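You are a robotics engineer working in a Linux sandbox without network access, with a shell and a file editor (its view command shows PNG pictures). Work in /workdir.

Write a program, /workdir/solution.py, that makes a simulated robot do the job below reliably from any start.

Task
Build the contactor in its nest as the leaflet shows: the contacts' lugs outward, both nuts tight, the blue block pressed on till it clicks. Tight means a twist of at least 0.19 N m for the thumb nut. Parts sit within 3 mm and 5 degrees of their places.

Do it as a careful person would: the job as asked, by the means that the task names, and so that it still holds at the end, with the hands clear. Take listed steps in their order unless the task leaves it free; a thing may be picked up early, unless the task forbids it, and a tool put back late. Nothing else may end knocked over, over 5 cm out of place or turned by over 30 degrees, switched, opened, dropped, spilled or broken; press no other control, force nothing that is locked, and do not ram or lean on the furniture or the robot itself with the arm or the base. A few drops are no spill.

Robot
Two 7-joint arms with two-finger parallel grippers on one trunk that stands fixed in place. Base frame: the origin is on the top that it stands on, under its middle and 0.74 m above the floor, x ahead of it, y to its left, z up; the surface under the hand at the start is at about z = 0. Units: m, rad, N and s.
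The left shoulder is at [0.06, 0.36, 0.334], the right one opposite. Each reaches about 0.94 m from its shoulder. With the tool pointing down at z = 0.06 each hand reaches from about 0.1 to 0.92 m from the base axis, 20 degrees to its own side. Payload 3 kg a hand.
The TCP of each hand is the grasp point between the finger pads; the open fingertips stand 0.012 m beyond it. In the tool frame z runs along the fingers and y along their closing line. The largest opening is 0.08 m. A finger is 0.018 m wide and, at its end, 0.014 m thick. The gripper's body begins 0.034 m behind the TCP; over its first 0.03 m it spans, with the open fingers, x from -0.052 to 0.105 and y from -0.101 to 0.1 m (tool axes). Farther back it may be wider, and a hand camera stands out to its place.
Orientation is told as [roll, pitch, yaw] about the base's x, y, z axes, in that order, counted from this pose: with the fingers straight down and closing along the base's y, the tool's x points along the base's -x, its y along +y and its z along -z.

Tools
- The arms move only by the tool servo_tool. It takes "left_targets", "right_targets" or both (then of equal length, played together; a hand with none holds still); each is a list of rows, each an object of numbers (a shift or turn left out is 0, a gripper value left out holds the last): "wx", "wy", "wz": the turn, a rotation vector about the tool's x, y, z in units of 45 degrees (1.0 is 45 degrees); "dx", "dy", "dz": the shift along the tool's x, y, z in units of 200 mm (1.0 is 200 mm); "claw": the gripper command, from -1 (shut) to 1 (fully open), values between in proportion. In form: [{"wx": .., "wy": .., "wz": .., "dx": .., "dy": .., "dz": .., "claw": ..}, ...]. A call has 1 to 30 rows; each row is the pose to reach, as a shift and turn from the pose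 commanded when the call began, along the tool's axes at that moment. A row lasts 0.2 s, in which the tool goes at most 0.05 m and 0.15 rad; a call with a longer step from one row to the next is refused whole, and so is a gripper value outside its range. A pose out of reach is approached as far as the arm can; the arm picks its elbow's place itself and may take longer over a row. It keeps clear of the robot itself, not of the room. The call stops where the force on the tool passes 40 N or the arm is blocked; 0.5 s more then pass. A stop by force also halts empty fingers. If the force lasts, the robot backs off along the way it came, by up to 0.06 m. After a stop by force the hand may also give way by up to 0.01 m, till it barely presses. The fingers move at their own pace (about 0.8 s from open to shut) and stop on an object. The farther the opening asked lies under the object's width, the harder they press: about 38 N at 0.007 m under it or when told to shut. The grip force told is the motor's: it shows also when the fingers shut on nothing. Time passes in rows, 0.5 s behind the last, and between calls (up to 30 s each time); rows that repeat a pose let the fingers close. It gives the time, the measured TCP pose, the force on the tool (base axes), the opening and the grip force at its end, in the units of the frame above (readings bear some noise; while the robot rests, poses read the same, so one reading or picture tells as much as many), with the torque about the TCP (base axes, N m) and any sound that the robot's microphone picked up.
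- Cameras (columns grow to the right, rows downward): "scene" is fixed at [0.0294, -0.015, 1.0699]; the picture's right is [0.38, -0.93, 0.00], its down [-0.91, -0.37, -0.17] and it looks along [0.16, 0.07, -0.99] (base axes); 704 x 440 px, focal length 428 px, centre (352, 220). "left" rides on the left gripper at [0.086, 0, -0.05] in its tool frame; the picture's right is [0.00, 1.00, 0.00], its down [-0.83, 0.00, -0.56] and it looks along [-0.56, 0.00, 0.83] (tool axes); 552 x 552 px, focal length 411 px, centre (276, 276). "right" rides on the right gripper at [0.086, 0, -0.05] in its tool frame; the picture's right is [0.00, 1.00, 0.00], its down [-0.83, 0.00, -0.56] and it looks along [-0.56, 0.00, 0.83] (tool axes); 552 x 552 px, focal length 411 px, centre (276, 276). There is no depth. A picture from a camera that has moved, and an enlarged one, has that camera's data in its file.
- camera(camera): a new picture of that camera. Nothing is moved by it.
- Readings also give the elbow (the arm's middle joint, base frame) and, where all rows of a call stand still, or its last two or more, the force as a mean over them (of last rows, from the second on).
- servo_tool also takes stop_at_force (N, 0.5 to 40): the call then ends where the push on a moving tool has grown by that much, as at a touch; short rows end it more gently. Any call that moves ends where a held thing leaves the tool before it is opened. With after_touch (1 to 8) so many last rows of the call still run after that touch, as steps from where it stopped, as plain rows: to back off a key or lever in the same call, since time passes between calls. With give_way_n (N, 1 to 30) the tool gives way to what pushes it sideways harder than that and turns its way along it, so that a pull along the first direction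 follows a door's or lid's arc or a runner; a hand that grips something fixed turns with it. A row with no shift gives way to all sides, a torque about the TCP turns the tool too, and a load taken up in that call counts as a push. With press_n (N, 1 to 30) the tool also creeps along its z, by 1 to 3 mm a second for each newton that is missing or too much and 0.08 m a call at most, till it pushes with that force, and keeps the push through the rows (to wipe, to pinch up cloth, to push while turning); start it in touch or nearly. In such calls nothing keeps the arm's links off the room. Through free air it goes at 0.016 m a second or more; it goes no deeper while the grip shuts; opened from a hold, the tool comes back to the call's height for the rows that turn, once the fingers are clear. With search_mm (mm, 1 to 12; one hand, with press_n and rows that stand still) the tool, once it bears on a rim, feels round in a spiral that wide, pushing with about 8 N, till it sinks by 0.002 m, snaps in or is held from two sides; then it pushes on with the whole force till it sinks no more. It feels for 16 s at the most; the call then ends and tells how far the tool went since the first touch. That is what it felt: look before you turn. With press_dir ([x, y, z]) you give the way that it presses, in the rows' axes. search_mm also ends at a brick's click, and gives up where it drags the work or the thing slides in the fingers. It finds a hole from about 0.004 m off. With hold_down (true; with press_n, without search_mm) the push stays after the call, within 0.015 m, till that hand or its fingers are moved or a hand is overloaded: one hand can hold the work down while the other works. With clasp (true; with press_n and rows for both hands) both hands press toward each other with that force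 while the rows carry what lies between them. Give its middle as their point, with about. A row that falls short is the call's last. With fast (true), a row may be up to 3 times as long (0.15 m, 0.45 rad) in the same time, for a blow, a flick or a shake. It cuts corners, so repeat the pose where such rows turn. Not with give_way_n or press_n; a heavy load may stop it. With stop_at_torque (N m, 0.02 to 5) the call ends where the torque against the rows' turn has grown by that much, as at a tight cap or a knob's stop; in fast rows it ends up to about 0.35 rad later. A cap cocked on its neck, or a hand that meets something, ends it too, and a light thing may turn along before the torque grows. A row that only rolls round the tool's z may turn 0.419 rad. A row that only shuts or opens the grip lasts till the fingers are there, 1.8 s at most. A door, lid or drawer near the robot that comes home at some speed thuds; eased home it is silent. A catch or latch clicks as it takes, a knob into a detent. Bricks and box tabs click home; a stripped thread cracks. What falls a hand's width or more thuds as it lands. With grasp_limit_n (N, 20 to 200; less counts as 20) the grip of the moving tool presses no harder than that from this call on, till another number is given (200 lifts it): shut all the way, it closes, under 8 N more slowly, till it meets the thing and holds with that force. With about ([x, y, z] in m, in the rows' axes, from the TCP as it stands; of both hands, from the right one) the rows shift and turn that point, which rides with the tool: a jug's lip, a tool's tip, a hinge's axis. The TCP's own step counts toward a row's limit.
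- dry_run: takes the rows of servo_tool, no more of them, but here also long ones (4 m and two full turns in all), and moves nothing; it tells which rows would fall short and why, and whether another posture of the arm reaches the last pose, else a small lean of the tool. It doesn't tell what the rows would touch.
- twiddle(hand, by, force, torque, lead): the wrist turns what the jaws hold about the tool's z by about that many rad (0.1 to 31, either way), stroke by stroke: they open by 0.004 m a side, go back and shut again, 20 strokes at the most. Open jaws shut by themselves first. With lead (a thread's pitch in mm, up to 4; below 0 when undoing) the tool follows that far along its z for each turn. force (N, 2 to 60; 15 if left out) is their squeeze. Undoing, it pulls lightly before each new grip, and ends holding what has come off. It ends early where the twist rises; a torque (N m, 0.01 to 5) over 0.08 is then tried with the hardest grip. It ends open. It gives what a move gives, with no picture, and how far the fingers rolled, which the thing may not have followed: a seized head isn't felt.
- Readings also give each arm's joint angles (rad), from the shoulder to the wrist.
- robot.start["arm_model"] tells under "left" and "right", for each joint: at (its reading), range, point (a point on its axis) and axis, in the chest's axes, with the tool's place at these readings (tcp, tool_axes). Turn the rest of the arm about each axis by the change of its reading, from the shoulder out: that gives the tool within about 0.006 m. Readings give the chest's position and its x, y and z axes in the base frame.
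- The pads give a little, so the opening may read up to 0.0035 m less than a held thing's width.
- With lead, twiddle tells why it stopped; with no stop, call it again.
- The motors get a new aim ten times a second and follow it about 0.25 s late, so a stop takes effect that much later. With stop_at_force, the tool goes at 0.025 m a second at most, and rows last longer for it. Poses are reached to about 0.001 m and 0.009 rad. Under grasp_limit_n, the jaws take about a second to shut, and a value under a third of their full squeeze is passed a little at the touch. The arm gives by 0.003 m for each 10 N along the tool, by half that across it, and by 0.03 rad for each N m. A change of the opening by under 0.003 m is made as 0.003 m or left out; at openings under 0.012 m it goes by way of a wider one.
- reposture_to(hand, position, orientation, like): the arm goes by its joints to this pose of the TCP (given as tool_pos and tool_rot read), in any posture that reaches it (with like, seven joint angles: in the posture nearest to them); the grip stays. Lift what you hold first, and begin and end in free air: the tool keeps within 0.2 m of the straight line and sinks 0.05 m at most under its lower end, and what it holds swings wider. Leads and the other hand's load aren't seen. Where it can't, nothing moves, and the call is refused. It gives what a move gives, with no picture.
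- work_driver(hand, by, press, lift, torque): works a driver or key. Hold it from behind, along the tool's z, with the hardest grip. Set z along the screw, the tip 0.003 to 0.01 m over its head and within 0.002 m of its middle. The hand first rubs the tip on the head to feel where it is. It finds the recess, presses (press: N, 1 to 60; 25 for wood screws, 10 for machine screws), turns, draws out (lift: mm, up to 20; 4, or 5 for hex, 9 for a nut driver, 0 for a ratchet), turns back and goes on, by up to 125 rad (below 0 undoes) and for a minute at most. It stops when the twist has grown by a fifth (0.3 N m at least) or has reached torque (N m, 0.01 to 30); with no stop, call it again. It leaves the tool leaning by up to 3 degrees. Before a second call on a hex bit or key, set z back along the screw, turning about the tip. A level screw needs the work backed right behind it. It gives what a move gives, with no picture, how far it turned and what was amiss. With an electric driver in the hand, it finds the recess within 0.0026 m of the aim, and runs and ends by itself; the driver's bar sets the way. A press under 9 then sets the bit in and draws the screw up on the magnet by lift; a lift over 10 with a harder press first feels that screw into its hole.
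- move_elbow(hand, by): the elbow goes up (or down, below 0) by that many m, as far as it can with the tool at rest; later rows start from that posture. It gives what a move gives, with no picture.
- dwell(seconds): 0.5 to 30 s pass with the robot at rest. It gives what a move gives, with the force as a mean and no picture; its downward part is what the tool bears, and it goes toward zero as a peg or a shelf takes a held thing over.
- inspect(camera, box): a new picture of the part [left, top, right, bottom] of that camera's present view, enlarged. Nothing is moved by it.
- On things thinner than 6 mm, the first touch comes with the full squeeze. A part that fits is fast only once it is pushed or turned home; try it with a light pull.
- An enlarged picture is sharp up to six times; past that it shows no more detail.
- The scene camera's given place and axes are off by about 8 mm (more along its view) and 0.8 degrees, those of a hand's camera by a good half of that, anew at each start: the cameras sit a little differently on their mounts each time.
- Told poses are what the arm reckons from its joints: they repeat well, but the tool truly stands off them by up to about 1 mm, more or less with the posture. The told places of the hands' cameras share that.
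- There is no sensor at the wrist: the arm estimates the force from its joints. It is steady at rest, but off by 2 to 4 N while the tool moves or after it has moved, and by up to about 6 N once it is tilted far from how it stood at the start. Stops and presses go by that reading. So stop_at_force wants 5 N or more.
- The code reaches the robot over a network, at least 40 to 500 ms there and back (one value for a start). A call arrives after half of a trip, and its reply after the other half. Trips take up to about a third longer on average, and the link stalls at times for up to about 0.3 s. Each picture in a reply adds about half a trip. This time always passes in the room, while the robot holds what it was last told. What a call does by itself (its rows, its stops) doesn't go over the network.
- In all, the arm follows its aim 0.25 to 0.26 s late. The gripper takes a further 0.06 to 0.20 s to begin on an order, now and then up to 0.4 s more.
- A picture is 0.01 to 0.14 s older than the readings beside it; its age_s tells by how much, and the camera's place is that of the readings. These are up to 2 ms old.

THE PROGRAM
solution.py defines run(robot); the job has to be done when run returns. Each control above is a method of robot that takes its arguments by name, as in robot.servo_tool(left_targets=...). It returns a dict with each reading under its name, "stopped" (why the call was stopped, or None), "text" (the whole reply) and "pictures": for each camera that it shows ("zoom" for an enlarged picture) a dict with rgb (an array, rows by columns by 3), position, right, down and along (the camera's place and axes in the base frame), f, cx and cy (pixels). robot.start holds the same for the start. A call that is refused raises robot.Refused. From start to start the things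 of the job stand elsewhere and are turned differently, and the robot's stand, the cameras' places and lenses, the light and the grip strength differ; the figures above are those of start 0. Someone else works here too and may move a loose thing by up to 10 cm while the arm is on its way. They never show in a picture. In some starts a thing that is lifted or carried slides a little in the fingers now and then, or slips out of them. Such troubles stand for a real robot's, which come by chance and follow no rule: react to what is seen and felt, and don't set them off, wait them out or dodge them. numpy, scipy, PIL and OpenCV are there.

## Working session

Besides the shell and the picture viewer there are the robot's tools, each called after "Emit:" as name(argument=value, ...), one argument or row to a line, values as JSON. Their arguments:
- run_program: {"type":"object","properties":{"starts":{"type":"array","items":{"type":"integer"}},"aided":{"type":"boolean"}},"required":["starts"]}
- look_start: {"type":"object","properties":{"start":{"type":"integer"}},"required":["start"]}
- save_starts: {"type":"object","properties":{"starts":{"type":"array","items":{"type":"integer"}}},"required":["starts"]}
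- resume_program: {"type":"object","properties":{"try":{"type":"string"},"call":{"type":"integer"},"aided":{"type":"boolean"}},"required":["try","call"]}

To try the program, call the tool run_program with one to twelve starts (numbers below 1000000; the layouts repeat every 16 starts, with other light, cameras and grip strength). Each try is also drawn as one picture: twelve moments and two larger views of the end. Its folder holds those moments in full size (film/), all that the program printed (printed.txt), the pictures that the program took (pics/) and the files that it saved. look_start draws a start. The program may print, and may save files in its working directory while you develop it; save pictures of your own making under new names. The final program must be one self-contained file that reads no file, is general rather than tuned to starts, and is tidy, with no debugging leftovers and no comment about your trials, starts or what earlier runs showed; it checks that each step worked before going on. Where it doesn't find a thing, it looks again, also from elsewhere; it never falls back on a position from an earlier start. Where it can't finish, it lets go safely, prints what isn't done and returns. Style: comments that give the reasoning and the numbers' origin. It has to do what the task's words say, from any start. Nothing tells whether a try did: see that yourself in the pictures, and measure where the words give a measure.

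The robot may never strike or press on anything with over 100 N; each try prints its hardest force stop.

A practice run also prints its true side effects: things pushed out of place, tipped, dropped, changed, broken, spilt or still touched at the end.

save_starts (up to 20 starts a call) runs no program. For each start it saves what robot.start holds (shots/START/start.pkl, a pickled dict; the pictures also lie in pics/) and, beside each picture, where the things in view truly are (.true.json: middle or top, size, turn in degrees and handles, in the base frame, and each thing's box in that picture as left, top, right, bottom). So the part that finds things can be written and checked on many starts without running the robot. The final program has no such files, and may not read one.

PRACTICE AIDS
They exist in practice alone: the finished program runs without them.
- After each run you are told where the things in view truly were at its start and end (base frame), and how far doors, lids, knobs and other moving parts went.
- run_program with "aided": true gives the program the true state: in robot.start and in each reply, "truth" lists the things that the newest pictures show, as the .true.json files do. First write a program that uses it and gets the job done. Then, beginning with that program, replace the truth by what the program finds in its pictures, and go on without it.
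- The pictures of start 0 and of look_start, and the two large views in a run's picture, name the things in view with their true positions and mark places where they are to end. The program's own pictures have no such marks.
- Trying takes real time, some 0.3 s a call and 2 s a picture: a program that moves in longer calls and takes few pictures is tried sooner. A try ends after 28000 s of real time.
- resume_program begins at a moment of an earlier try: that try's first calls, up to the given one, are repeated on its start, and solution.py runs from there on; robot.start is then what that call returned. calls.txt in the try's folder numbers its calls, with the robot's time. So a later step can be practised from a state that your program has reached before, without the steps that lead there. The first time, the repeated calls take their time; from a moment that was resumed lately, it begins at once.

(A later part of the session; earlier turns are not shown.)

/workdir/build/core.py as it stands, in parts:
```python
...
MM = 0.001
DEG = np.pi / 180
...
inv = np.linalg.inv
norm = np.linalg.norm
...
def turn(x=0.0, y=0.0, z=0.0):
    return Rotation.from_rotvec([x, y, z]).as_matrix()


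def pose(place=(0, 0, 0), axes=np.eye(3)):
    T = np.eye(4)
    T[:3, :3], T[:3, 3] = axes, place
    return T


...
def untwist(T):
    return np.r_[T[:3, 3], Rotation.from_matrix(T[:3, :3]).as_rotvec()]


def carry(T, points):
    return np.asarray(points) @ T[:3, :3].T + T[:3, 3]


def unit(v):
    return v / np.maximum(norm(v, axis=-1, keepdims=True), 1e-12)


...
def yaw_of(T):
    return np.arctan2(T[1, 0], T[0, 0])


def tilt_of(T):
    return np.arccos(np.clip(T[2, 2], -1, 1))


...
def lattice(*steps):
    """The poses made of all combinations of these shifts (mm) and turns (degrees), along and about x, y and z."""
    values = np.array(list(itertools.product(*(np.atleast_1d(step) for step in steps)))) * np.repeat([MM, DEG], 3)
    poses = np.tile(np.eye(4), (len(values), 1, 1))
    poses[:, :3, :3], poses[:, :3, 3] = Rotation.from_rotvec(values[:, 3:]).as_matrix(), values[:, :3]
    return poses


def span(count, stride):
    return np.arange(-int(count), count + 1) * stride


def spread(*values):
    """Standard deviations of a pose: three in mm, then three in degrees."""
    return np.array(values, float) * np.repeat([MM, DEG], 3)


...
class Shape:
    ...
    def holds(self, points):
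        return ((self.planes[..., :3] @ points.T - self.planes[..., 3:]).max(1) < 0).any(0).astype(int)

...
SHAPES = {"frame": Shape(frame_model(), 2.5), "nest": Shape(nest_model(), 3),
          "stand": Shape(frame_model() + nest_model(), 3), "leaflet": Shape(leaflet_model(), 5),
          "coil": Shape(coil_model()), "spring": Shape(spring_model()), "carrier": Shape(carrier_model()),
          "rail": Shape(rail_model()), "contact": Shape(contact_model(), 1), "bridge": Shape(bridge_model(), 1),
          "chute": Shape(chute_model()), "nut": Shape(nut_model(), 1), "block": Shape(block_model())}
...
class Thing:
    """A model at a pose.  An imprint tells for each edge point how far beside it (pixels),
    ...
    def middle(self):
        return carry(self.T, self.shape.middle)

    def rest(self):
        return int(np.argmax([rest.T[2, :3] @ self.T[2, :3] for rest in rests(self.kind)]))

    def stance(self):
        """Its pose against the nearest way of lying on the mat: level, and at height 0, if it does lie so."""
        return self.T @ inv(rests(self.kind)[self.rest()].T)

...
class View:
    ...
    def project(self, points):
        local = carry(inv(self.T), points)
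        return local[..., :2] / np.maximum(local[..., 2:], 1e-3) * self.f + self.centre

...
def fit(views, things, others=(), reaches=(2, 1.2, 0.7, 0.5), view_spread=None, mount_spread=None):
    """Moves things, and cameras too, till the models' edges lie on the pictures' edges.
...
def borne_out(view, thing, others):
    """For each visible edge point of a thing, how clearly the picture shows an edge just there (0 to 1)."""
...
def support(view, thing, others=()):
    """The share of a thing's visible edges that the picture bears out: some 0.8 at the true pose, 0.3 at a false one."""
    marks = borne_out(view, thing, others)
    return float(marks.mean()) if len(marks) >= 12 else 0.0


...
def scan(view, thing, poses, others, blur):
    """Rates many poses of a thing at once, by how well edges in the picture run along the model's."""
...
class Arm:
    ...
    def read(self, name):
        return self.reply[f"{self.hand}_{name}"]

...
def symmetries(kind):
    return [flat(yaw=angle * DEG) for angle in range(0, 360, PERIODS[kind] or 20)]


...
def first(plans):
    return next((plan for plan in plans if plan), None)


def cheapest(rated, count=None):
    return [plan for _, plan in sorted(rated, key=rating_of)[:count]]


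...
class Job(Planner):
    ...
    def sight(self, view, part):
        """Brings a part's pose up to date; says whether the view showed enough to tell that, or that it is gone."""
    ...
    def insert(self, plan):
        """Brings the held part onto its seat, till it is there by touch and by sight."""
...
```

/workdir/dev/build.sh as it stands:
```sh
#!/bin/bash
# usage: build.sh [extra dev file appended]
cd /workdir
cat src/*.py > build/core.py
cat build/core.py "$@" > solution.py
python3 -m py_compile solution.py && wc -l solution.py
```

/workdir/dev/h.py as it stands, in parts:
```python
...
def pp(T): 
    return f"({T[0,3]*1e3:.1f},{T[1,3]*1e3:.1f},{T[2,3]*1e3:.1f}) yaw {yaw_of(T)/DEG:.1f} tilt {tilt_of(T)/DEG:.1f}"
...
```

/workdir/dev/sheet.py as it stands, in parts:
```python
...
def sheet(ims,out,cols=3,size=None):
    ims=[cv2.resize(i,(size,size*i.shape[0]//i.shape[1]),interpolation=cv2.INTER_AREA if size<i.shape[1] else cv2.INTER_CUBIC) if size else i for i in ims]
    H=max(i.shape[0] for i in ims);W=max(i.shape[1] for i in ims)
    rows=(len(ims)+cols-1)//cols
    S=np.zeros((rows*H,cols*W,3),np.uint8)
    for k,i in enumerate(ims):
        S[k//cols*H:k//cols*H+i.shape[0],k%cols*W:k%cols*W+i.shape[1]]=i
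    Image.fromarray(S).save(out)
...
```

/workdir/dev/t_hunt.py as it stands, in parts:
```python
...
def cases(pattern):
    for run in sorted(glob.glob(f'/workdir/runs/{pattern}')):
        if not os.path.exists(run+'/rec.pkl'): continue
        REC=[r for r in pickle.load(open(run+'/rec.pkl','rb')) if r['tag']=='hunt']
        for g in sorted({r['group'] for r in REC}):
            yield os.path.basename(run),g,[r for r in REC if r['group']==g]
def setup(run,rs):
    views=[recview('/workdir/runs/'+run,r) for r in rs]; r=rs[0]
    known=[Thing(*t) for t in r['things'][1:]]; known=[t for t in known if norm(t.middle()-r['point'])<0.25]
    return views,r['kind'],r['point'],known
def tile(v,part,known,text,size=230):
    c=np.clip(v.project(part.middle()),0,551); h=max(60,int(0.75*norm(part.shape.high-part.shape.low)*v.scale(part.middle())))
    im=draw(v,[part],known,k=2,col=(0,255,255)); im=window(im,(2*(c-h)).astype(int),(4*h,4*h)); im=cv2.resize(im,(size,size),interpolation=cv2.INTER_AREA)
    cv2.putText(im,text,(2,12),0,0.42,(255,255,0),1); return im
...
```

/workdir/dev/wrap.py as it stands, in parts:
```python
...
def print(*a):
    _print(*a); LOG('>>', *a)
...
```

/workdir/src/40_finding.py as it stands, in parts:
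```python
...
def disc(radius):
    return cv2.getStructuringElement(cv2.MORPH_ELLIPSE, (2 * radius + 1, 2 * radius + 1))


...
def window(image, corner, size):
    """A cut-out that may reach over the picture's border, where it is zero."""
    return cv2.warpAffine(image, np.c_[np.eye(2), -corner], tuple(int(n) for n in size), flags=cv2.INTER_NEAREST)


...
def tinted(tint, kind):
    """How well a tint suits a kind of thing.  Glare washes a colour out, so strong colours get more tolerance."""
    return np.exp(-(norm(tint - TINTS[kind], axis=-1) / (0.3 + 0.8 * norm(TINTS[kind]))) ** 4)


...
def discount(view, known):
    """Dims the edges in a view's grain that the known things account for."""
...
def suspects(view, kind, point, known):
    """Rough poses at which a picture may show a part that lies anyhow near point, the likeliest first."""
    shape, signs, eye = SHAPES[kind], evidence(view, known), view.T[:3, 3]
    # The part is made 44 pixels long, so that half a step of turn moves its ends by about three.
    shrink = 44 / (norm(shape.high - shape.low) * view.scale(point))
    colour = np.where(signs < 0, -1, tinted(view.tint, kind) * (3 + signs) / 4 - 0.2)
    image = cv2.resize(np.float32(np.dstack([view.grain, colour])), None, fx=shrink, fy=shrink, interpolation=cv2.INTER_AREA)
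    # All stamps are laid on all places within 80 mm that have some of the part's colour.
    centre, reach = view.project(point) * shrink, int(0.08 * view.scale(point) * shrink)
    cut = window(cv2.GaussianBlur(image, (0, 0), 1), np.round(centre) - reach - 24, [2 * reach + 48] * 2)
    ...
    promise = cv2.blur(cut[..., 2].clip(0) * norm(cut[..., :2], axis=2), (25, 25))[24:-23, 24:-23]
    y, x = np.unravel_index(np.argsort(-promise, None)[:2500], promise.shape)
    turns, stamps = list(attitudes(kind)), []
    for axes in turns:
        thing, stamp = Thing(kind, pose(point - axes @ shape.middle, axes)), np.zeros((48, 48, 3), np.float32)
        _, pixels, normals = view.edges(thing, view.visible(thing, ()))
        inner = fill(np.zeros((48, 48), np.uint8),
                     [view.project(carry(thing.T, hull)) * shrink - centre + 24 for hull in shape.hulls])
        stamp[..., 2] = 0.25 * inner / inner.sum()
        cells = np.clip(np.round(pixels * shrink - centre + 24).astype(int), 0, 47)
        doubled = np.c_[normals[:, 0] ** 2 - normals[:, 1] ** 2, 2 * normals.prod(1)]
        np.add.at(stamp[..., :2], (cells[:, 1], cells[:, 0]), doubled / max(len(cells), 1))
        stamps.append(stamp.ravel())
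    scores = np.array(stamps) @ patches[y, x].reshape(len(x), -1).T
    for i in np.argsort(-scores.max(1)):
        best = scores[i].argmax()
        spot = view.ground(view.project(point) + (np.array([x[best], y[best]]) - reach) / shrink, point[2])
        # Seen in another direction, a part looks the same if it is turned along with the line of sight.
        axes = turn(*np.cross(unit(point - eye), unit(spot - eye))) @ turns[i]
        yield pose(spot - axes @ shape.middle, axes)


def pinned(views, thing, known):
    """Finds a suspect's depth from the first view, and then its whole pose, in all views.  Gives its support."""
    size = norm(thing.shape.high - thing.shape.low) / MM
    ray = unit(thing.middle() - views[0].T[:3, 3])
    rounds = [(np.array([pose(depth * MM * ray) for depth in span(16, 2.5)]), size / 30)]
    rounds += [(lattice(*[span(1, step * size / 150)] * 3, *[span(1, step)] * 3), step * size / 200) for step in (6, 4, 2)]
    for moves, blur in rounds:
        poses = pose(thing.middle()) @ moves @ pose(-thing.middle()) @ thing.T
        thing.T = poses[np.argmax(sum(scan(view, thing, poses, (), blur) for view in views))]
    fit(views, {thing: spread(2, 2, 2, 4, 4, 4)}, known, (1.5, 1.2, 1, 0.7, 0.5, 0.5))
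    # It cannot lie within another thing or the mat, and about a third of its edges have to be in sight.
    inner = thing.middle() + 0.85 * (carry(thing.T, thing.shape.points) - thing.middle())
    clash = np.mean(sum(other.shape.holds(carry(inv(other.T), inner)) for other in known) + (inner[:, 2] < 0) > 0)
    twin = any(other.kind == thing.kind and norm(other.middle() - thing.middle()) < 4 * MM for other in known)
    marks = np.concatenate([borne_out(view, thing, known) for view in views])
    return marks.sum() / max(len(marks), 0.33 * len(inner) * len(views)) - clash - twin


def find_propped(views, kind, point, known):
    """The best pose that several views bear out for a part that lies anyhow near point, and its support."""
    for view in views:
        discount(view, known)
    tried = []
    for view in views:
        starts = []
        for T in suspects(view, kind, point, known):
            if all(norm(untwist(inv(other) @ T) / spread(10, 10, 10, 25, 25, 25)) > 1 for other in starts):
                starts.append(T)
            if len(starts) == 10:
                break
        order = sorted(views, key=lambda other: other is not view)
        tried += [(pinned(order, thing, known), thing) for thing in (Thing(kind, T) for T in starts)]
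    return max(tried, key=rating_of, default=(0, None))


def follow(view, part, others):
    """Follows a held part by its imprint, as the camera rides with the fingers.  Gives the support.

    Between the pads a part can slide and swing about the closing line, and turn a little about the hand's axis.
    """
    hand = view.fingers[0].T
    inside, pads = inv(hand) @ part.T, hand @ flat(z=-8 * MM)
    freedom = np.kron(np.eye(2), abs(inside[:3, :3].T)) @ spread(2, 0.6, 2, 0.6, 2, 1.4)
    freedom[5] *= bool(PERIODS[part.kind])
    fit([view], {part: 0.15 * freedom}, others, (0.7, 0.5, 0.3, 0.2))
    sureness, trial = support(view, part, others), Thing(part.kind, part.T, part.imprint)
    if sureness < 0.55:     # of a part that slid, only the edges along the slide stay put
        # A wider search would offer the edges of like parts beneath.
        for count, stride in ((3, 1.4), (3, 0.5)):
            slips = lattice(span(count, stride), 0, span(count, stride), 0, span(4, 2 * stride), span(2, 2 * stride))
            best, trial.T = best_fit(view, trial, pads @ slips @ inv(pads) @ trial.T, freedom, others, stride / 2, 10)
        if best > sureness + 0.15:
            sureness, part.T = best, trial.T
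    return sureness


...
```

```bash
cd /workdir && cat dev/t_hunt2.py && cat dev/st.py && cat dev/wrap.py
```

```text
__name__='x'; exec(open('/workdir/dev/t_hunt.py').read())
import cProfile,pstats
ims=[]; want=sys.argv[2].split(',') if len(sys.argv)>2 else None
pr=cProfile.Profile()
for run,g,rs in cases(sys.argv[1]):
    if want and f'{run[9:]}/{g}' not in want: continue
    views,kind,point,known=setup(run,rs); t=time.time()
    if os.environ.get('PROF'): pr.enable()
    s,part=find_propped(views,kind,point,known); pr.disable()
    print(run,g,kind,'was %.2f now %.2f'%(rs[0]['sure'],s),pp(part.T),'%.0fs'%(time.time()-t),*('%.2f'%support(v,part,known) for v in views),'vis',*('%.2f'%(len(v.visible(part,known))/len(part.shape.points)) for v in views),flush=True)
    ims.append(tile(views[0],part,known,f"{run[9:]}/{g} {kind} {s:.2f}"))
sheet(ims,'/workdir/view/a.png',6)
if os.environ.get('PROF'): pstats.Stats(pr).sort_stats('cumtime').print_stats(18)
# loads a checkpoint into a Job without a robot
exec(open('/workdir/dev/h.py').read())
class Fake:
    class Refused(Exception): pass
    start=pickle.load(open('/workdir/shots/0/start.pkl','rb'))
def state(run,call):
    j=Job(Fake()); s=pickle.load(open(f'/workdir/runs/{run}/state/{call}.pkl','rb'))
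    for a,d in zip(j.arms,s['arms']): a.__dict__.update(d)
    def thing(d):
        t=Thing(d['kind'],d['T']); t.__dict__.update(d); return t
    for k in ('frame','nest','leaflet'): setattr(j,k,thing(s[k][0]))
    for k in ('loose','placed'): setattr(j,k,[thing(d) for d in s[k]])
    return j


# ======================= DEV WRAPPER (not part of the final program) =======================
import pickle, time, traceback, os, sys
DEV = dict(resume=None, stop=None)
class Proxy:
    def __init__(s, r): s._r = r; s.n = 0; s.start = r.start; s.Refused = r.Refused; s.pics = 2
    def __getattr__(s, k):
        f = getattr(s._r, k)
        def g(**kw):
            s.n += 1
            r = f(**kw)
            if k in ('camera', 'inspect'): s.pics += 1
            if r.get('stopped'): LOG(f'   [{k} stopped: {r["stopped"][:400 if "limit" in r["stopped"] else 90]}]')
            for key in r:
                if 'sound' in key.lower() or 'hear' in key.lower(): LOG('   [sound]', key, r[key])
            if k == 'servo_tool' and 'out of reach' in r['text']: LOG('   [reach]', [l for l in r['text'].splitlines() if 'out of reach' in l][0][40:200])
            if k == 'dry_run':
                bad = [v for kk, v in r.items() if 'fall short' in kk]
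                if bad: LOG('   [dry]', str(bad[0])[:95])
            return r
        return g
P = None; _log = None; REC = []
def LOG(*a):
    _log.write(f'{P.n:4d} ' + ' '.join(str(x) for x in a) + '\n'); _log.flush()
_print = print
def print(*a):
    _print(*a); LOG('>>', *a)
def f6(T): return ' '.join(f'{v:.1f}' for v in untwist(T) / spread(1, 1, 1, 1, 1, 1))
def p3(T): return f'({T[0,3]*1e3:.0f},{T[1,3]*1e3:.0f},{T[2,3]*1e3:.0f}) {yaw_of(T)/DEG:.0f}d' + (f' tilt {tilt_of(T)/DEG:.0f}' if tilt_of(T) > 0.03 else '')
def hook(cls, name, after=None, before=None):
    f = getattr(cls, name)
    def g(self, *a, **k):
        if before: before(self, *a, **k)
        r = f(self, *a, **k)
        if after: after(self, r, *a, **k)
        return r
    setattr(cls, name, g)
def rec(job, view, extra=(), tag=''):
    REC.append(dict(call=view.call, pic=view.pic, hand=view.arm.hand, T=view.T, tag=tag, opening=view.arm.opening, fingers=view.fingers[0].T,
                    things=[(t.kind, t.T) for t in [*extra, *job.fixed, *job.loose]], n=len(extra)))
def _v(arm, view, *a): view.call = P.n; view.pic = P.pics
hook(Arm, 'view', _v)
hook(Bench, 'gauge', lambda j, r, arm: LOG('gauge', arm.hand, f6(arm.mount), 'frame', f6(j.frame.T), 'nest', f6(inv(j.frame.T) @ j.nest.T)))
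hook(Bench, 'take_stock', lambda j, r: LOG('stock', 'leaflet', p3(j.leaflet.T), 'missing', dict(j.missing()), len(j.loose), [(t.kind, p3(t.T)) for t in j.loose]))
def _n0(j, view, *a): j._before = list(j.loose)
def _n1(j, r, view, *a):
    for t in j._before:
        if t not in j.loose: LOG('   gone', t.kind, p3(t.T), 'pic', view.pic)
    for t in j.loose:
        if t not in j._before: LOG('   new', t.kind, p3(t.T), 'rest', t.rest(), 'pic', view.pic)
    rec(j, view, tag='note')
hook(Bench, 'note', _n1, _n0)
_imp = imprint_of
def imprint_of(view, part, others):
    LOG('   took', f6(inv(view.arm.seen(view)) @ part.T @ JOB.plan.grip.T), 'z %.1f sup %.2f open %.1f pic %d' % (part.T[2, 3] * 1e3, support(view, part, others), view.arm.opening, view.pic)); rec(JOB, view, [part], 'held')
    return _imp(view, part, others)
def _held(j, part, view):
    LOG('   held', f6(j.inside @ j.plan.grip.T), 'sup %.2f open %.1f pic %d' % (support(view, part, j.assembly), view.arm.opening, view.pic)); rec(j, view, [part], 'held')
hook(Job, 'held', _held)
hook(Bench, 'register', lambda j, r, view, held=(): (rec(j, view, held, 'reg'), setattr(j, '_sup', r), r < 0.6 and LOG('   poor reg %.2f pic %d' % (r, view.pic))))
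hook(Job, 'compare', lambda j, r, plan: LOG('      off', f6(inv(r[2] @ j.inside) @ r[1] @ j.inside), 'frame sup %.2f' % j._sup, 'F', plan.arm.read('wrist_force')))
hook(Job, 'approach', before=lambda j, p: LOG('PICK', p.part.kind, p.arm.hand, p3(p.part.T), 'w', p.grip.width, 'hand', p3(p.part.T @ p.grip.T), '->',
     p3(inv(j.frame.T) @ p.target) if p.drop is not None else 'MAT ' + p3(p.target), 'drop', p.drop, 'rest', p.part.rest(), p.grip.rest))
def checkpoint(j, *a):
    if j.plan: return
    state = dict(arms=[{k: v for k, v in a.__dict__.items() if k != 'robot'} for a in j.arms], 
                 **{k: [{kk: vv for kk, vv in t.__dict__.items() if kk != 'shape'} for t in (getattr(j, k) if k in ('loose', 'placed') else [getattr(j, k)])] for k in ('frame', 'nest', 'leaflet', 'loose', 'placed')})
    for a in state['arms']: a['reply'] = {k: v for k, v in a['reply'].items() if k != 'pictures'}
    os.makedirs('state', exist_ok=True); pickle.dump(state, open(f'state/{P.n}.pkl', 'wb')); LOG('checkpoint', 'cpu %.0f' % time.process_time())
    if DEV['stop'] and DEV['stop'](j): raise SystemExit
hook(Job, 'next_plan', before=checkpoint)
def _sits(j, r, plan, view, heights):
    T = max(r, key=rating_of)[1] if len(heights) > 5 else r[0][1]
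    LOG('   SITS', plan.part.kind, f6(inv(plan.target) @ T), 'sup', *('%.2f' % s for s, _ in r), 'pic', view.pic); rec(j, view, [Thing(plan.part.kind, T)], 'sits')
_cal = calibrated
def calibrated(views, stand):
    r = _cal(views, stand); LOG('   calibrated', len(views), *('%.2f' % support(v, stand) for v in views)); return r
hook(Job, 'sight', lambda j, r, view, part: r or LOG('   not sighted', part.kind, 'pic', view.pic))
hook(Job, 'sitting', _sits)
hook(Job, 'lower', lambda j, r, plan, goal: LOG('   left %.1f' % (r * 1e3)))
hook(Arm, 'servo', lambda a, r, poses, *k, **kw: (r == 'it fell short' or not r and a.miss(a.aim) > 3.5 and not kw.get('press_n')) and LOG('   short', f6(inv(poses[-1]) @ a.told()), 'at', p3(a.told()), a.read('joint angles')))
hook(Job, 'recover', before=lambda j: LOG('RECOVER at', p3(j.plan.arm.aim), 'gripping', j.gripping()))
hook(Bench, 'reconsider', lambda j, r, view, part: LOG('   reconsider', part.kind, 'rest', part.rest(), 'pic', view.pic))
hook(Arm, 'screw', lambda a, r, *k: LOG('   screw', k, r, a.reply.get('fingers rolled'), 'z %.1f' % (a.aim[2, 3] * 1e3)))
_fp = find_propped
def find_propped(views, kind, point, known):
    t = time.process_time(); s, part = r = _fp(views, kind, point, known)
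    LOG('   HUNT', kind, np.round(point * 1e3), 'sup %.2f' % s, part and p3(part.T), part and 'rest %d slant %.0f' % (part.rest(), tilt_of(part.stance()) / DEG), 'pics', [v.pic for v in views], 'cpu %.0f' % (time.process_time() - t))
    for v in views: rec(JOB, v, [part], 'hunt'); REC[-1].update(kind=kind, point=point, group=views[0].pic, sure=s)
    pickle.dump(REC, open('rec.pkl', 'wb'))
    return r
def restore(j, state):
    for a, d in zip(j.arms, state['arms']): a.__dict__.update(d)
    def thing(d):
        t = Thing(d['kind'], d['T']); t.__dict__.update(d); return t
    for k in ('frame', 'nest', 'leaflet'): setattr(j, k, thing(state[k][0]))
    for k in ('loose', 'placed'): setattr(j, k, [thing(d) for d in state[k]])
def run(robot):
    global P, _log, JOB
    P = Proxy(robot); _log = open('dev.log', 'w'); t0 = time.time()
    if DEV['resume']:
        P.start = pickle.load(open('/workdir/shots/0/start.pkl', 'rb'))
    job = JOB = Job(P)
    if DEV['resume']: restore(job, pickle.load(open(DEV['resume'], 'rb')))
    try:
        try: job.work(); print('BUILT')
        except Trouble as t: print('NOT FINISHED', t)
        job.withdraw()
    except SystemExit: pass
    except Exception: print(''.join(l for l in traceback.format_exc().splitlines(True)[-14:] if '~~' not in l and 'f(self' not in l and ', in g' not in l))
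    pickle.dump(REC, open('rec.pkl', 'wb')); LOG('END real %.0f cpu %.0f' % (time.time() - t0, time.process_time()))
```

```bash
cd /workdir && time python3 dev/t_hunt2.py '033*' 6/194,10/196
```

```text
033_start10 196 bridge was 0.48 now 0.57 (388.0,-347.3,9.0) yaw 142.1 tilt 28.2 14s 0.42 0.79 0.46 vis 0.74 0.87 0.74
033_start6 194 bridge was 0.69 now 0.36 (401.9,235.9,30.8) yaw -30.9 tilt 86.9 14s 0.50 0.64 0.46 vis 0.37 0.35 0.35
real	0m28.844s
user	0m31.901s
sys	0m0.767s
```

View /workdir/view/a.png

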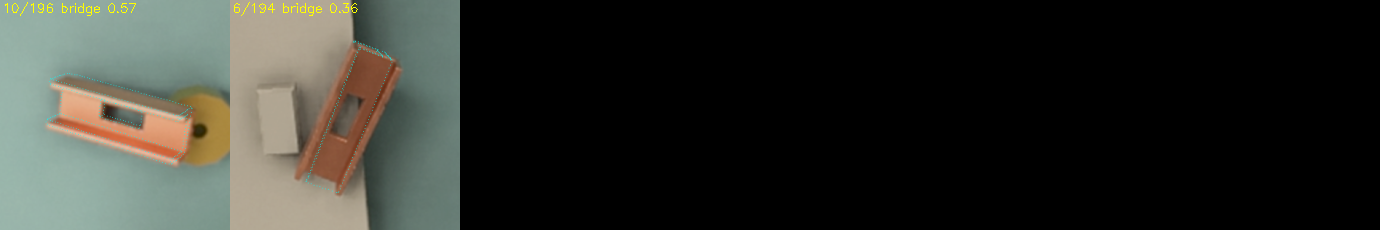

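```bash
cd /workdir && cat dev/t_hunt.py; grep -n "HUNT" runs/033_start6/dev.log
```

```text
exec(open('/workdir/dev/h.py').read())
class A: pass
def cases(pattern):
    for run in sorted(glob.glob(f'/workdir/runs/{pattern}')):
        if not os.path.exists(run+'/rec.pkl'): continue
        REC=[r for r in pickle.load(open(run+'/rec.pkl','rb')) if r['tag']=='hunt']
        for g in sorted({r['group'] for r in REC}):
            yield os.path.basename(run),g,[r for r in REC if r['group']==g]
def setup(run,rs):
    views=[recview('/workdir/runs/'+run,r) for r in rs]; r=rs[0]
    known=[Thing(*t) for t in r['things'][1:]]; known=[t for t in known if norm(t.middle()-r['point'])<0.25]
    return views,r['kind'],r['point'],known
def tile(v,part,known,text,size=230):
    c=np.clip(v.project(part.middle()),0,551); h=max(60,int(0.75*norm(part.shape.high-part.shape.low)*v.scale(part.middle())))
    im=draw(v,[part],known,k=2,col=(0,255,255)); im=window(im,(2*(c-h)).astype(int),(4*h,4*h)); im=cv2.resize(im,(size,size),interpolation=cv2.INTER_AREA)
    cv2.putText(im,text,(2,12),0,0.42,(255,255,0),1); return im
if __name__=='__main__':
    ims=[]
    for run,g,rs in cases(sys.argv[1]):
        views,kind,point,known=setup(run,rs)
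        ims.append(tile(views[0],Thing(*rs[0]['things'][0]),known,f"{run[9:]}/{g} {kind} {rs[0]['sure']:.2f}"))
    sheet(ims,'/workdir/view/a.png',6)
305: 632    HUNT bridge [398. 233.  15.] sup 0.69 (313,86,22) -156d tilt 125 rest 3 slant 41 pics [194, 195, 196] cpu 156
312: 656    HUNT bridge [304. 101.  15.] sup 0.33 (243,38,31) -48d tilt 86 rest 1 slant 6 pics [199, 200, 201] cpu 135
313: 665    HUNT bridge [301.  -1.  50.] sup 0.44 (340,-0,26) -180d tilt 96 rest 1 slant 6 pics [202, 203, 204] cpu 121
315: 762    HUNT bridge [301.  -1.  97.] sup 0.26 (351,-49,66) -97d tilt 91 rest 1 slant 13 pics [253, 254, 255] cpu 119
316: 771    HUNT bridge [361.  -1.  15.] sup 0.35 (500,69,35) -97d tilt 126 rest 3 slant 37 pics [256, 257, 258] cpu 104
317: 780    HUNT bridge [241.  -1.  15.] sup 0.25 (310,77,33) 49d tilt 126 rest 1 slant 48 pics [259, 260, 261] cpu 102
```

```bash
cd /workdir && cat > /tmp/t1.py <<'EOF'
__name__='x'; exec(open('/workdir/dev/t_hunt.py').read())
for run,g,rs in cases('033_start6'):
    if g!=194: continue
    views,kind,point,known=setup(run,rs)
    print([ (k.kind, np.round(k.middle()*1e3)) for k in known])
    sh=SHAPES[kind]
    for v in views: discount(v,known)
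    ims=[]
    for yaw in (81,-9,171):
      for z in (0.038,):
        R=turn(z=yaw*DEG); th=Thing(kind,pose(np.array([0.398,0.232,z])-R@sh.middle,R))
        s=pinned(views,th,known); print(yaw,z,'%.2f'%s,pp(th.T),[round(support(v,th,known),2) for v in views])
        ims+= [tile(v,th,known,'%d'%yaw) for v in views]
    sheet(ims,'/workdir/view/a.png',6)
    for v in views:
        out=[]
        for i,T in enumerate(suspects(v,kind,point,known)):
            t=Thing(kind,T); out.append((np.round(v.project(t.middle())-v.project(np.array([0.398,0.232,0.038]))),t.rest(),round(tilt_of(t.stance())/DEG),round(yaw_of(T)/DEG)))
            if i>25: break
        print(out)
EOF
python3 /tmp/t1.py
```

```text
[('contact', array([333.,  29.,  86.])), ('bridge', array([301.,  30.,  89.])), ('chute', array([406., 210.,  20.]))]
81 0.038 0.75 (399.5,230.3,32.8) yaw 80.9 tilt 1.0 [0.76, 0.83, 0.66]
-9 0.038 0.11 (382.1,225.2,71.4) yaw -4.9 tilt 13.5 [0.08, 0.17, 0.08]
171 0.038 0.11 (382.1,225.2,71.4) yaw 175.1 tilt 13.5 [0.08, 0.17, 0.08]
[(array([  3., -12.]), 0, 44, 90), (array([  3., -12.]), 0, 44, 90), (array([1., 2.]), 1, 23, 42), (array([-4.,  2.]), 0, 45, 80), (array([ 3., -0.]), 3, 32, 5), (array([-4., -0.]), 3, 45, -95), (array([ 5., -3.]), 3, 47, -22), (array([-4.,  2.]), 3, 31, -94), (array([3., 2.]), 3, 46, 8), (array([-6., -3.]), 1, 17, -2), (array([-4.,  2.]), 0, 48, 80), (array([  3., -12.]), 3, 46, 84), (array([  3., -16.]), 3, 30, 77), (array([-4.,  2.]), 3, 31, -107), (array([-6.,  4.]), 3, 45, 85), (array([  3., -16.]), 3, 30, 90), (array([-4., -0.]), 2, 45, -101), (array([1., 2.]), 3, 32, -175), (array([-1., -3.]), 0, 28, 90), (array([1., 4.]), 3, 20, 2), (array([1., 2.]), 3, 45, -172), (array([-4., -9.]), 1, 44, -180), (array([-4., -9.]), 1, 44, -180), (array([-4.,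  2.]), 3, 45, -106), (array([-4.,  2.]), 3, 48, 68), (array([-6.,  2.]), 1, 36, -26), (array([ 1., -7.]), 2, 44, -90)]
[(array([-19.,   0.]), 3, 25, -18), (array([-19.,   0.]), 3, 25, 162), (array([-19.,  -4.]), 3, 24, 76), (array([-17.,  -2.]), 3, 24, -32), (array([-4.,  9.]), 3, 34, 158), (array([-6.,  9.]), 1, 35, -148), (array([-13.,   0.]), 3, 24, -104), (array([-1., 12.]), 3, 34, -22), (array([-26.,  21.]), 3, 36, 7), (array([-15.,  18.]), 3, 20, -152), (array([-19.,  -2.]), 3, 24, 148), (array([-6.,  7.]), 1, 33, -89), (array([-10.,   0.]), 0, 45, 79), (array([-17.,  12.]), 3, 20, 179), (array([-6.,  3.]), 0, 42, 70), (array([-6.,  3.]), 0, 30, 76), (array([-22.,  14.]), 3, 26, -154), (array([-8.,  7.]), 1, 48, -159), (array([-8.,  3.]), 3, 18, -29), (array([-26.,  23.]), 3, 36, -173), (array([-26.,  23.]), 1, 48, -167), (array([-8.,  7.]), 3, 48, 151), (array([-4.,  9.]), 1, 34, -148), (array([-1.,  7.]), 0, 45, 98), (array([1., 7.]), 0, 50, 84), (array([-4.,  9.]), 3, 48, -28), (array([-6.,  5.]), 1, 33, -90)]
[(array([ 19., -11.]), 3, 18, 15), (array([ 6., -2.]), 0, 46, 80), (array([10., -2.]), 0, 43, 70), (array([ 6., -4.]), 0, 47, 85), (array([-3.,  9.]), 3, 21, 74), (array([ 8., -6.]), 3, 34, 87), (array([10., -4.]), 1, 36, -116), (array([ 19., -11.]), 3, 18, -165), (array([-8., 14.]), 3, 17, 75), (array([17., -9.]), 3, 18, 1), (array([ 6., -6.]), 1, 46, -178), (array([ 3., -4.]), 1, 16, -175), (array([12.,  3.]), 1, 24, -132), (array([ 8., -4.]), 1, 36, -116), (array([-10.,  16.]), 3, 17, 91), (array([ 1., -4.]), 1, 31, -178), (array([10.,  0.]), 1, 22, -51), (array([10., -4.]), 0, 40, -108), (array([ 1., -4.]), 1, 31, -178), (array([12., -6.]), 0, 45, -90), (array([10., -2.]), 1, 24, -132), (array([-6., 11.]), 2, 44, 80), (array([-1., 14.]), 3, 18, 180),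 (array([ 12., -11.]), 3, 23, 89), (array([ 6., -2.]), 0, 31, 77), (array([-3.,  7.]), 0, 45, -100), (array([ 8., -6.]), 3, 34, 74)]
```

```bash
cd /workdir && cp -r src /tmp/src_033 && python3 - <<'EOF'
import sys; sys.path.insert(0,'/workdir/dev'); from ed import *
sub('''        stamp[..., 2] = 0.25 * inner / inner.sum()
''','''        band = cv2.dilate(inner, disc(3)) - inner
        stamp[..., 2] = 0.25 * (inner / inner.sum() - band / band.sum())
''')
sub('''    for view in views:
        starts = []
        for T in suspects(view, kind, point, known):
            if all(norm(untwist(inv(other) @ T) / spread(10, 10, 10, 25, 25, 25)) > 1 for other in starts):
                starts.append(T)
            if len(starts) == 10:
                break
''','''    for view, height in itertools.product(views, (0, 0.025)):
        starts = []
        for T in suspects(view, kind, point + (0, 0, height), known):
            if all(norm(untwist(inv(other) @ T) / spread(10, 10, 10, 25, 25, 25)) > 1 for other in starts):
                starts.append(T)
            if len(starts) == 6:
                break
''')
EOF
dev/build.sh dev/wrap.py dev/opt.py; (python3 dev/t_hunt2.py '033*' 0/110,6/194,10/196,10/175,3/55,3/77 > /tmp/o1.txt &) ; python3 dev/t_hunt2.py '033*' 3/114,3/186,9/46,11/198,6/199,6/202,6/253; sleep 5; cat /tmp/o1.txt
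```

```text
2370 solution.py
033_start11 198 nut was 0.86 now 0.85 (275.8,-131.2,25.9) yaw -2.8 tilt 0.5 9s 0.84 0.96 0.76 vis 0.71 0.77 0.77
033_start3 114 rail was 0.80 now 0.80 (198.7,-54.8,7.3) yaw 81.9 tilt 36.1 31s 0.79 0.79 0.83 vis 0.75 0.75 0.66
033_start3 186 contact was 0.44 now 0.63 (328.4,-22.0,91.2) yaw 14.1 tilt 154.5 28s 0.80 0.90 0.88 vis 0.49 0.49 0.48
033_start6 199 bridge was 0.33 now 0.27 (301.1,86.2,50.6) yaw 174.9 tilt 86.7 28s 0.31 0.02 0.47 vis 0.49 0.47 0.51
033_start6 202 bridge was 0.44 now 0.38 (363.2,12.2,75.0) yaw 92.6 tilt 86.6 28s 0.05 0.10 0.69 vis 0.28 0.34 0.62
033_start6 253 bridge was 0.26 now 0.34 (345.5,-17.5,77.5) yaw 93.1 tilt 94.7 27s 0.13 0.21 0.76 vis 0.26 0.30 0.49
033_start9 46 coil was 0.76 now 0.77 (258.0,-38.3,43.6) yaw 77.6 tilt 113.2 22s 0.75 0.76 0.79 vis 0.49 0.50 0.31
033_start0 110 contact was 0.69 now 0.69 (251.7,-167.1,10.0) yaw 62.9 tilt 3.3 29s 0.65 0.75 0.68 vis 0.80 0.73 0.75
033_start10 175 contact was 0.60 now 0.62 (288.2,-228.5,11.1) yaw 102.3 tilt 1.0 27s 0.81 0.67 0.36 vis 0.78 0.80 0.77
033_start10 196 bridge was 0.48 now 0.65 (388.3,-347.7,8.8) yaw 141.6 tilt 22.9 30s 0.76 0.46 0.77 vis 0.74 0.87 0.74
033_start3 55 spring was 0.61 now 0.61 (329.5,-246.7,0.8) yaw 7.4 tilt 1.7 12s 0.61 0.60 0.61 vis 0.97 0.98 0.99
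033_start3 77 carrier was 0.80 now 0.80 (221.0,-226.9,9.3) yaw 72.9 tilt 13.1 33s 0.80 0.79 0.81 vis 0.66 0.66 0.67
033_start6 194 bridge was 0.69 now 0.53 (398.9,224.8,29.0) yaw -51.0 tilt 92.0 28s 0.58 0.75 0.70 vis 0.30 0.46 0.39
```

```bash
cd /workdir && cat > /tmp/t1.py <<'EOF'
__name__='x'; exec(open('/workdir/dev/t_hunt.py').read())
for run,g,rs in cases('033_start6'):
    if g!=194: continue
    views,kind,point,known=setup(run,rs)
    sh=SHAPES[kind]
    for v in views: discount(v,known)
    R=turn(z=80.9*DEG); true=Thing(kind,pose(np.array([0.3995,0.2303,0.0328]),R))
    ims=[]
    for v in views:
      for h in (0,0.025):
        out=[]
        for i,T in enumerate(suspects(v,kind,point+(0,0,h),known)):
            t=Thing(kind,T)
            e=min(norm(untwist(inv(true.T)@T@tw)[3:]) for tw in symmetries(kind))/DEG
            px=norm(v.project(t.middle())-v.project(true.middle()))
            if e<20 and px<15: out.append((i,round(e),round(px)))
            if i<3 and h: ims.append(tile(v,t,known,'%d'%i))
        print(h,out[:6], i)
      g=v.grain; im=np.uint8(np.clip(norm(g,axis=2),0,1)*255); c=v.project(true.middle())
      ims.append(cv2.resize(window(np.dstack([im]*3),(c-80).astype(int),(160,160)),(230,230)))
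      col=tinted(v.tint,kind); im=np.uint8(col*255)
      ims.append(cv2.resize(window(np.dstack([im]*3),(c-80).astype(int),(160,160)),(230,230)))
      ims.append(tile(v,true,known,'true'))
    sheet(ims,'/workdir/view/a.png',6)
EOF
python3 /tmp/t1.py
```

```text
0 [(42, 18, 4), (76, 16, 7), (93, 6, 4), (98, 16, 4), (132, 16, 4), (207, 14, 6)] 2663
0.025 [(63, 18, 3), (65, 16, 3), (132, 17, 3), (152, 16, 1), (185, 6, 1), (197, 17, 1)] 2663
0 [(28, 16, 5), (73, 15, 7), (90, 19, 7), (154, 9, 7), (185, 7, 7), (189, 19, 2)] 2663
0.025 [(6, 16, 2), (41, 17, 6), (101, 18, 4), (116, 16, 6), (132, 6, 2), (180, 16, 4)] 2663
0 [(61, 18, 2), (71, 19, 6), (125, 15, 12), (130, 6, 7), (142, 14, 7), (182, 17, 4)] 2663
0.025 [(21, 17, 5), (32, 15, 4), (47, 18, 5), (50, 16, 4), (86, 9, 5), (97, 6, 2)] 2663
```

View /workdir/view/a.png

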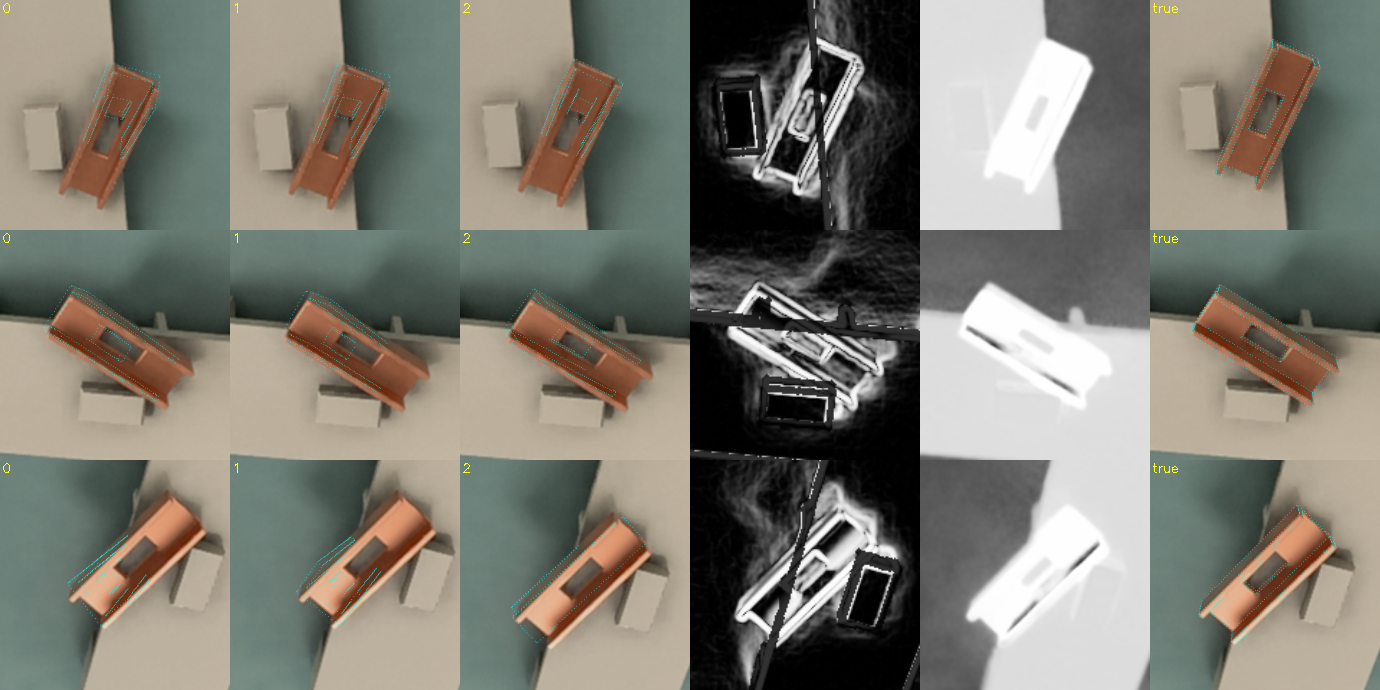

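```bash
cd /workdir && python3 - <<'EOF'
import sys; sys.path.insert(0,'/workdir/dev'); from ed import *
s=open('src/40_finding.py').read()
a=s.index('def pinned('); b=s.index('def follow(')
new='''def best_move(views, thing, moves, blur):
    """Of these moves about a thing's middle, the one that suits all views best: its rating, and the thing so moved."""
    poses = pose(thing.middle()) @ moves @ pose(-thing.middle()) @ thing.T
    scores = sum(scan(view, thing, poses, (), blur) for view in views)
    return scores.max(), Thing(thing.kind, poses[scores.argmax()])


def pinned(views, thing, known):
    """Fits a suspect to all views, from coarse to fine.  Gives its support, and the thing."""
    size = norm(thing.shape.high - thing.shape.low) / MM
    for step in (6, 4, 2):
        moves = lattice(*[span(1, step * size / 150)] * 3, *[span(1, step)] * 3)
        thing = best_move(views, thing, moves, step * size / 200)[1]
    fit(views, {thing: spread(2, 2, 2, 4, 4, 4)}, known, (1.5, 1.2, 1, 0.7, 0.5, 0.5))
    # It cannot lie within another thing or the mat, and about a third of its edges have to be in sight.
    inner = thing.middle() + 0.85 * (carry(thing.T, thing.shape.points) - thing.middle())
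    clash = np.mean(sum(other.shape.holds(carry(inv(other.T), inner)) for other in known) + (inner[:, 2] < 0) > 0)
    twin = any(other.kind == thing.kind and norm(other.middle() - thing.middle()) < 4 * MM for other in known)
    marks = np.concatenate([borne_out(view, thing, known) for view in views])
    return marks.sum() / max(len(marks), 0.33 * len(inner) * len(views)) - clash - twin, thing


def find_propped(views, kind, point, known):
    """The best pose that several views bear out for a part that lies anyhow near point, and its support."""
    size, rough, starts = norm(SHAPES[kind].high - SHAPES[kind].low) / MM, [], []
    for view in views:
        discount(view, known)
    for view in views:
        for thing in itertools.islice(suspects(view, kind, point, known), 200):
            # One view does not tell the depth, nor the tilt well; the others do.
            ray = unit(thing.middle() - view.T[:3, 3])
            rough.append(best_move(views, thing, np.array([pose(depth * MM * ray) for depth in span(16, 2.5)]), size / 40))
    for thing in cheapest((-score, thing) for score, thing in rough):
        if all(norm(untwist(inv(other.T) @ thing.T) / spread(10, 10, 10, 25, 25, 25)) > 1 for other in starts):
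            starts.append(thing)
        if len(starts) == 20:
            break
    return max((pinned(views, thing, known) for thing in starts), key=rating_of, default=(0, None))


'''
s=s[:a]+new+s[b:]
s=s.replace("        yield pose(spot - axes @ shape.middle, axes)\n","        yield Thing(kind, pose(spot - axes @ shape.middle, axes))\n")
s=s.replace('"""Rough poses at which a picture may show a part that lies anyhow near point, the likeliest first."""','"""Rough guesses, from one picture, at a part that lies anyhow near point; the likeliest first."""')
open('src/40_finding.py','w').write(s)
EOF
dev/build.sh dev/wrap.py dev/opt.py; (python3 dev/t_hunt2.py '033*' 0/110,6/194,10/196,10/175,3/55,3/77 > /tmp/o1.txt &) ; python3 dev/t_hunt2.py '033*' 3/114,3/186,9/46,11/198,6/199,6/202,6/253; sleep 5; cat /tmp/o1.txt
```

```text
2375 solution.py
033_start11 198 nut was 0.86 now 0.84 (276.1,-130.9,25.7) yaw 15.6 tilt 2.3 9s 0.86 0.94 0.74 vis 0.71 0.71 0.77
033_start3 114 rail was 0.80 now 0.80 (198.7,-54.8,7.3) yaw 81.9 tilt 36.1 30s 0.80 0.79 0.83 vis 0.75 0.75 0.66
033_start3 186 contact was 0.44 now 0.88 (328.0,-19.9,90.0) yaw -165.8 tilt 154.4 19s 0.92 0.94 0.89 vis 0.59 0.59 0.59
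033_start6 199 bridge was 0.33 now 0.12 (273.1,81.5,7.4) yaw 153.2 tilt 75.1 19s 0.60 0.25 0.40 vis 0.51 0.33 0.46
033_start6 202 bridge was 0.44 now 0.16 (338.8,-0.4,23.9) yaw -169.7 tilt 102.1 20s 0.38 0.00 0.58 vis 0.08 0.00 0.26
033_start6 253 bridge was 0.26 now 0.31 (345.0,-17.3,72.2) yaw 121.8 tilt 94.7 18s 0.38 0.14 0.80 vis 0.08 0.19 0.41
033_start9 46 coil was 0.76 now 0.77 (258.0,-38.3,43.5) yaw 77.5 tilt 113.1 17s 0.77 0.76 0.78 vis 0.49 0.50 0.31
033_start0 110 contact was 0.69 now 0.68 (251.7,-167.1,10.0) yaw 62.8 tilt 3.2 19s 0.65 0.75 0.67 vis 0.80 0.73 0.75
033_start10 175 contact was 0.60 now 0.63 (288.2,-228.6,11.5) yaw 102.4 tilt 2.6 20s 0.48 0.78 0.62 vis 0.80 0.80 0.75
033_start10 196 bridge was 0.48 now 0.65 (388.3,-347.7,8.8) yaw 141.6 tilt 22.9 20s 0.76 0.46 0.77 vis 0.74 0.87 0.74
033_start3 55 spring was 0.61 now 0.61 (329.5,-246.7,0.9) yaw 5.8 tilt 2.1 11s 0.62 0.59 0.60 vis 0.98 0.99 0.99
033_start3 77 carrier was 0.80 now 0.80 (221.0,-226.9,9.3) yaw 72.9 tilt 13.1 27s 0.80 0.79 0.81 vis 0.66 0.66 0.67
033_start6 194 bridge was 0.69 now 0.76 (399.5,230.3,32.7) yaw 80.9 tilt 1.0 18s 0.77 0.83 0.67 vis 0.73 0.74 0.74
```

```bash
cd /workdir && python3 - <<'EOF'
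import glob,re,collections,numpy as np
D=collections.defaultdict(list)
for f in glob.glob('runs/03[023]_*/dev.log'):
    kind=None
    for l in open(f):
        w=l.split()
        if len(w)>2 and w[1]=='PICK': kind=w[2]; seat='MAT' not in l
        if len(w)>2 and w[1]=='took': D[kind,seat].append([float(x) for x in w[2:8]]+[float(w[11])])
for k,v in sorted(D.items()):
    v=np.array(v); print(k,len(v),'y',np.round(np.percentile(v[:,1],[0,10,50,90,100]),1),'x',np.round(np.percentile(v[:,0],[0,50,100]),1),'sup',np.round(np.percentile(v[:,6],[0,10,50]),2))
EOF
grep -h "Setback" runs/03[02]_*/dev.log | sed 's/^ *[0-9]* >> //' | sed 's/[0-9.]* mm/N mm/' | sort | uniq -c | sort -rn
```

```text
('block', False) 5 y [-0.1 -0.1  0.   0.4  0.6] x [-0.3  0.2  1.2] sup [0.65 0.66 0.77]
('block', True) 13 y [-0.7 -0.6 -0.1  0.4  0.6] x [-0.4  0.5  1.1] sup [0.58 0.6  0.66]
('bridge', False) 24 y [-0.9 -0.5 -0.   0.4  1.7] x [-1.4 -0.1  1.4] sup [0.67 0.73 0.83]
('bridge', True) 55 y [-0.8 -0.5 -0.1  0.5  0.9] x [-1.8 -0.2  1. ] sup [0.69 0.75 0.88]
('carrier', False) 15 y [-1.3 -0.6  0.   0.3  0.4] x [-0.6  0.4  1.3] sup [0.69 0.76 0.81]
('carrier', True) 20 y [-1.3 -0.6 -0.2  0.1  0.4] x [-0.4  0.1  1. ] sup [0.69 0.75 0.81]
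('chute', False) 8 y [-0.6 -0.4 -0.1  0.3  0.4] x [-0.3  0.2  0.5] sup [0.8  0.86 0.9 ]
('chute', True) 16 y [-1.3 -0.6 -0.2  0.4  0.9] x [-0.4 -0.   0.7] sup [0.86 0.87 0.9 ]
('coil', False) 5 y [-1.4 -1.  -0.3  0.1  0.3] x [-0.2  0.3  1.2] sup [0.75 0.75 0.78]
('coil', True) 26 y [-1.4 -0.6 -0.2  0.2  1. ] x [-0.8 -0.   1.1] sup [0.71 0.78 0.84]
('contact', False) 70 y [-0.9 -0.6 -0.2  0.4  1. ] x [-2.  -0.2  1.1] sup [0.44 0.75 0.86]
('contact', True) 121 y [-1.6 -0.7 -0.2  0.3  1.2] x [-1.3 -0.1  1.4] sup [0.68 0.78 0.87]
('nut', False) 8 y [-0.5 -0.3 -0.2  0.2  0.3] x [-0.3  0.4  1.2] sup [0.9  0.9  0.95]
('nut', True) 32 y [-1.3 -0.7 -0.3  0.4  0.9] x [-0.7  0.2  1.1] sup [0.82 0.89 0.96]
('rail', False) 18 y [-0.7 -0.6 -0.2  0.1  0.2] x [-0.6 -0.   1.4] sup [0.55 0.67 0.73]
('rail', True) 41 y [-1.3 -0.6 -0.2  0.1  0.5] x [-0.8  0.2  1.5] sup [0.64 0.68 0.75]
('spring', False) 3 y [-0.6 -0.5 -0.1  0.1  0.2] x [-1.3 -1.   0.7] sup [0.48 0.52 0.68]
('spring', True) 25 y [-2.4 -1.6 -0.3  0.5  1.3] x [-2.4 -0.2  2.4] sup [0.54 0.59 0.64]
     14 Setback: no carrier can be taken from where it lies
      8 Setback: no spring can be taken from where it lies
      8 Setback: no block can be taken from where it lies
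      6 Setback: the left arm stopped on its way: stopped in row 4 (left hand): the held thing left the tool; the commanded pose is now the measured one
      4 Setback: the right arm stopped on its way: stopped in row 4 (right hand): the held thing left the tool; the commanded pose is now the measured one
      2 Setback: the right arm stopped on its way: it fell short
      2 Setback: the left arm stopped on its way: stopped in row 9 (left hand): the held thing left the tool; the commanded pose is now the measured one
      1 Setback: the spring has turned in the fingers
      1 Setback: the spot for the contact is not bare
      1 Setback: the right arm stopped on its way: stopped in row 6 (right hand): the held thing left the tool; the commanded pose is now the measured one
      1 Setback: the right arm stopped on its way: stopped in row 2 (right hand): the force on the tool passed its limit at 40 N (the readings are from after the stop); the commanded pose is now the measured one
      1 Setback: the left arm stopped on its way: stopped in row 7 (left hand): the held thing left the tool; the commanded pose is now the measured one
      1 Setback: the left arm stopped on its way: stopped in row 5 (left hand): the held thing left the tool; the commanded pose is now the measured one
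      1 Setback: the left arm stopped on its way: stopped in row 18 (left hand): the held thing left the tool; the commanded pose is now the measured one
      1 Setback: the left arm stopped on its way: stopped in row 10 (left hand): the held thing left the tool; the commanded pose is now the measured one
      1 Setback: the left arm stopped on its way: it fell short
      1 Setback: the fingers met something over the contact
      1 Setback: the fingers closed to N mm on the carrier, not to 5
      1 Setback: no clear way with the contact
```

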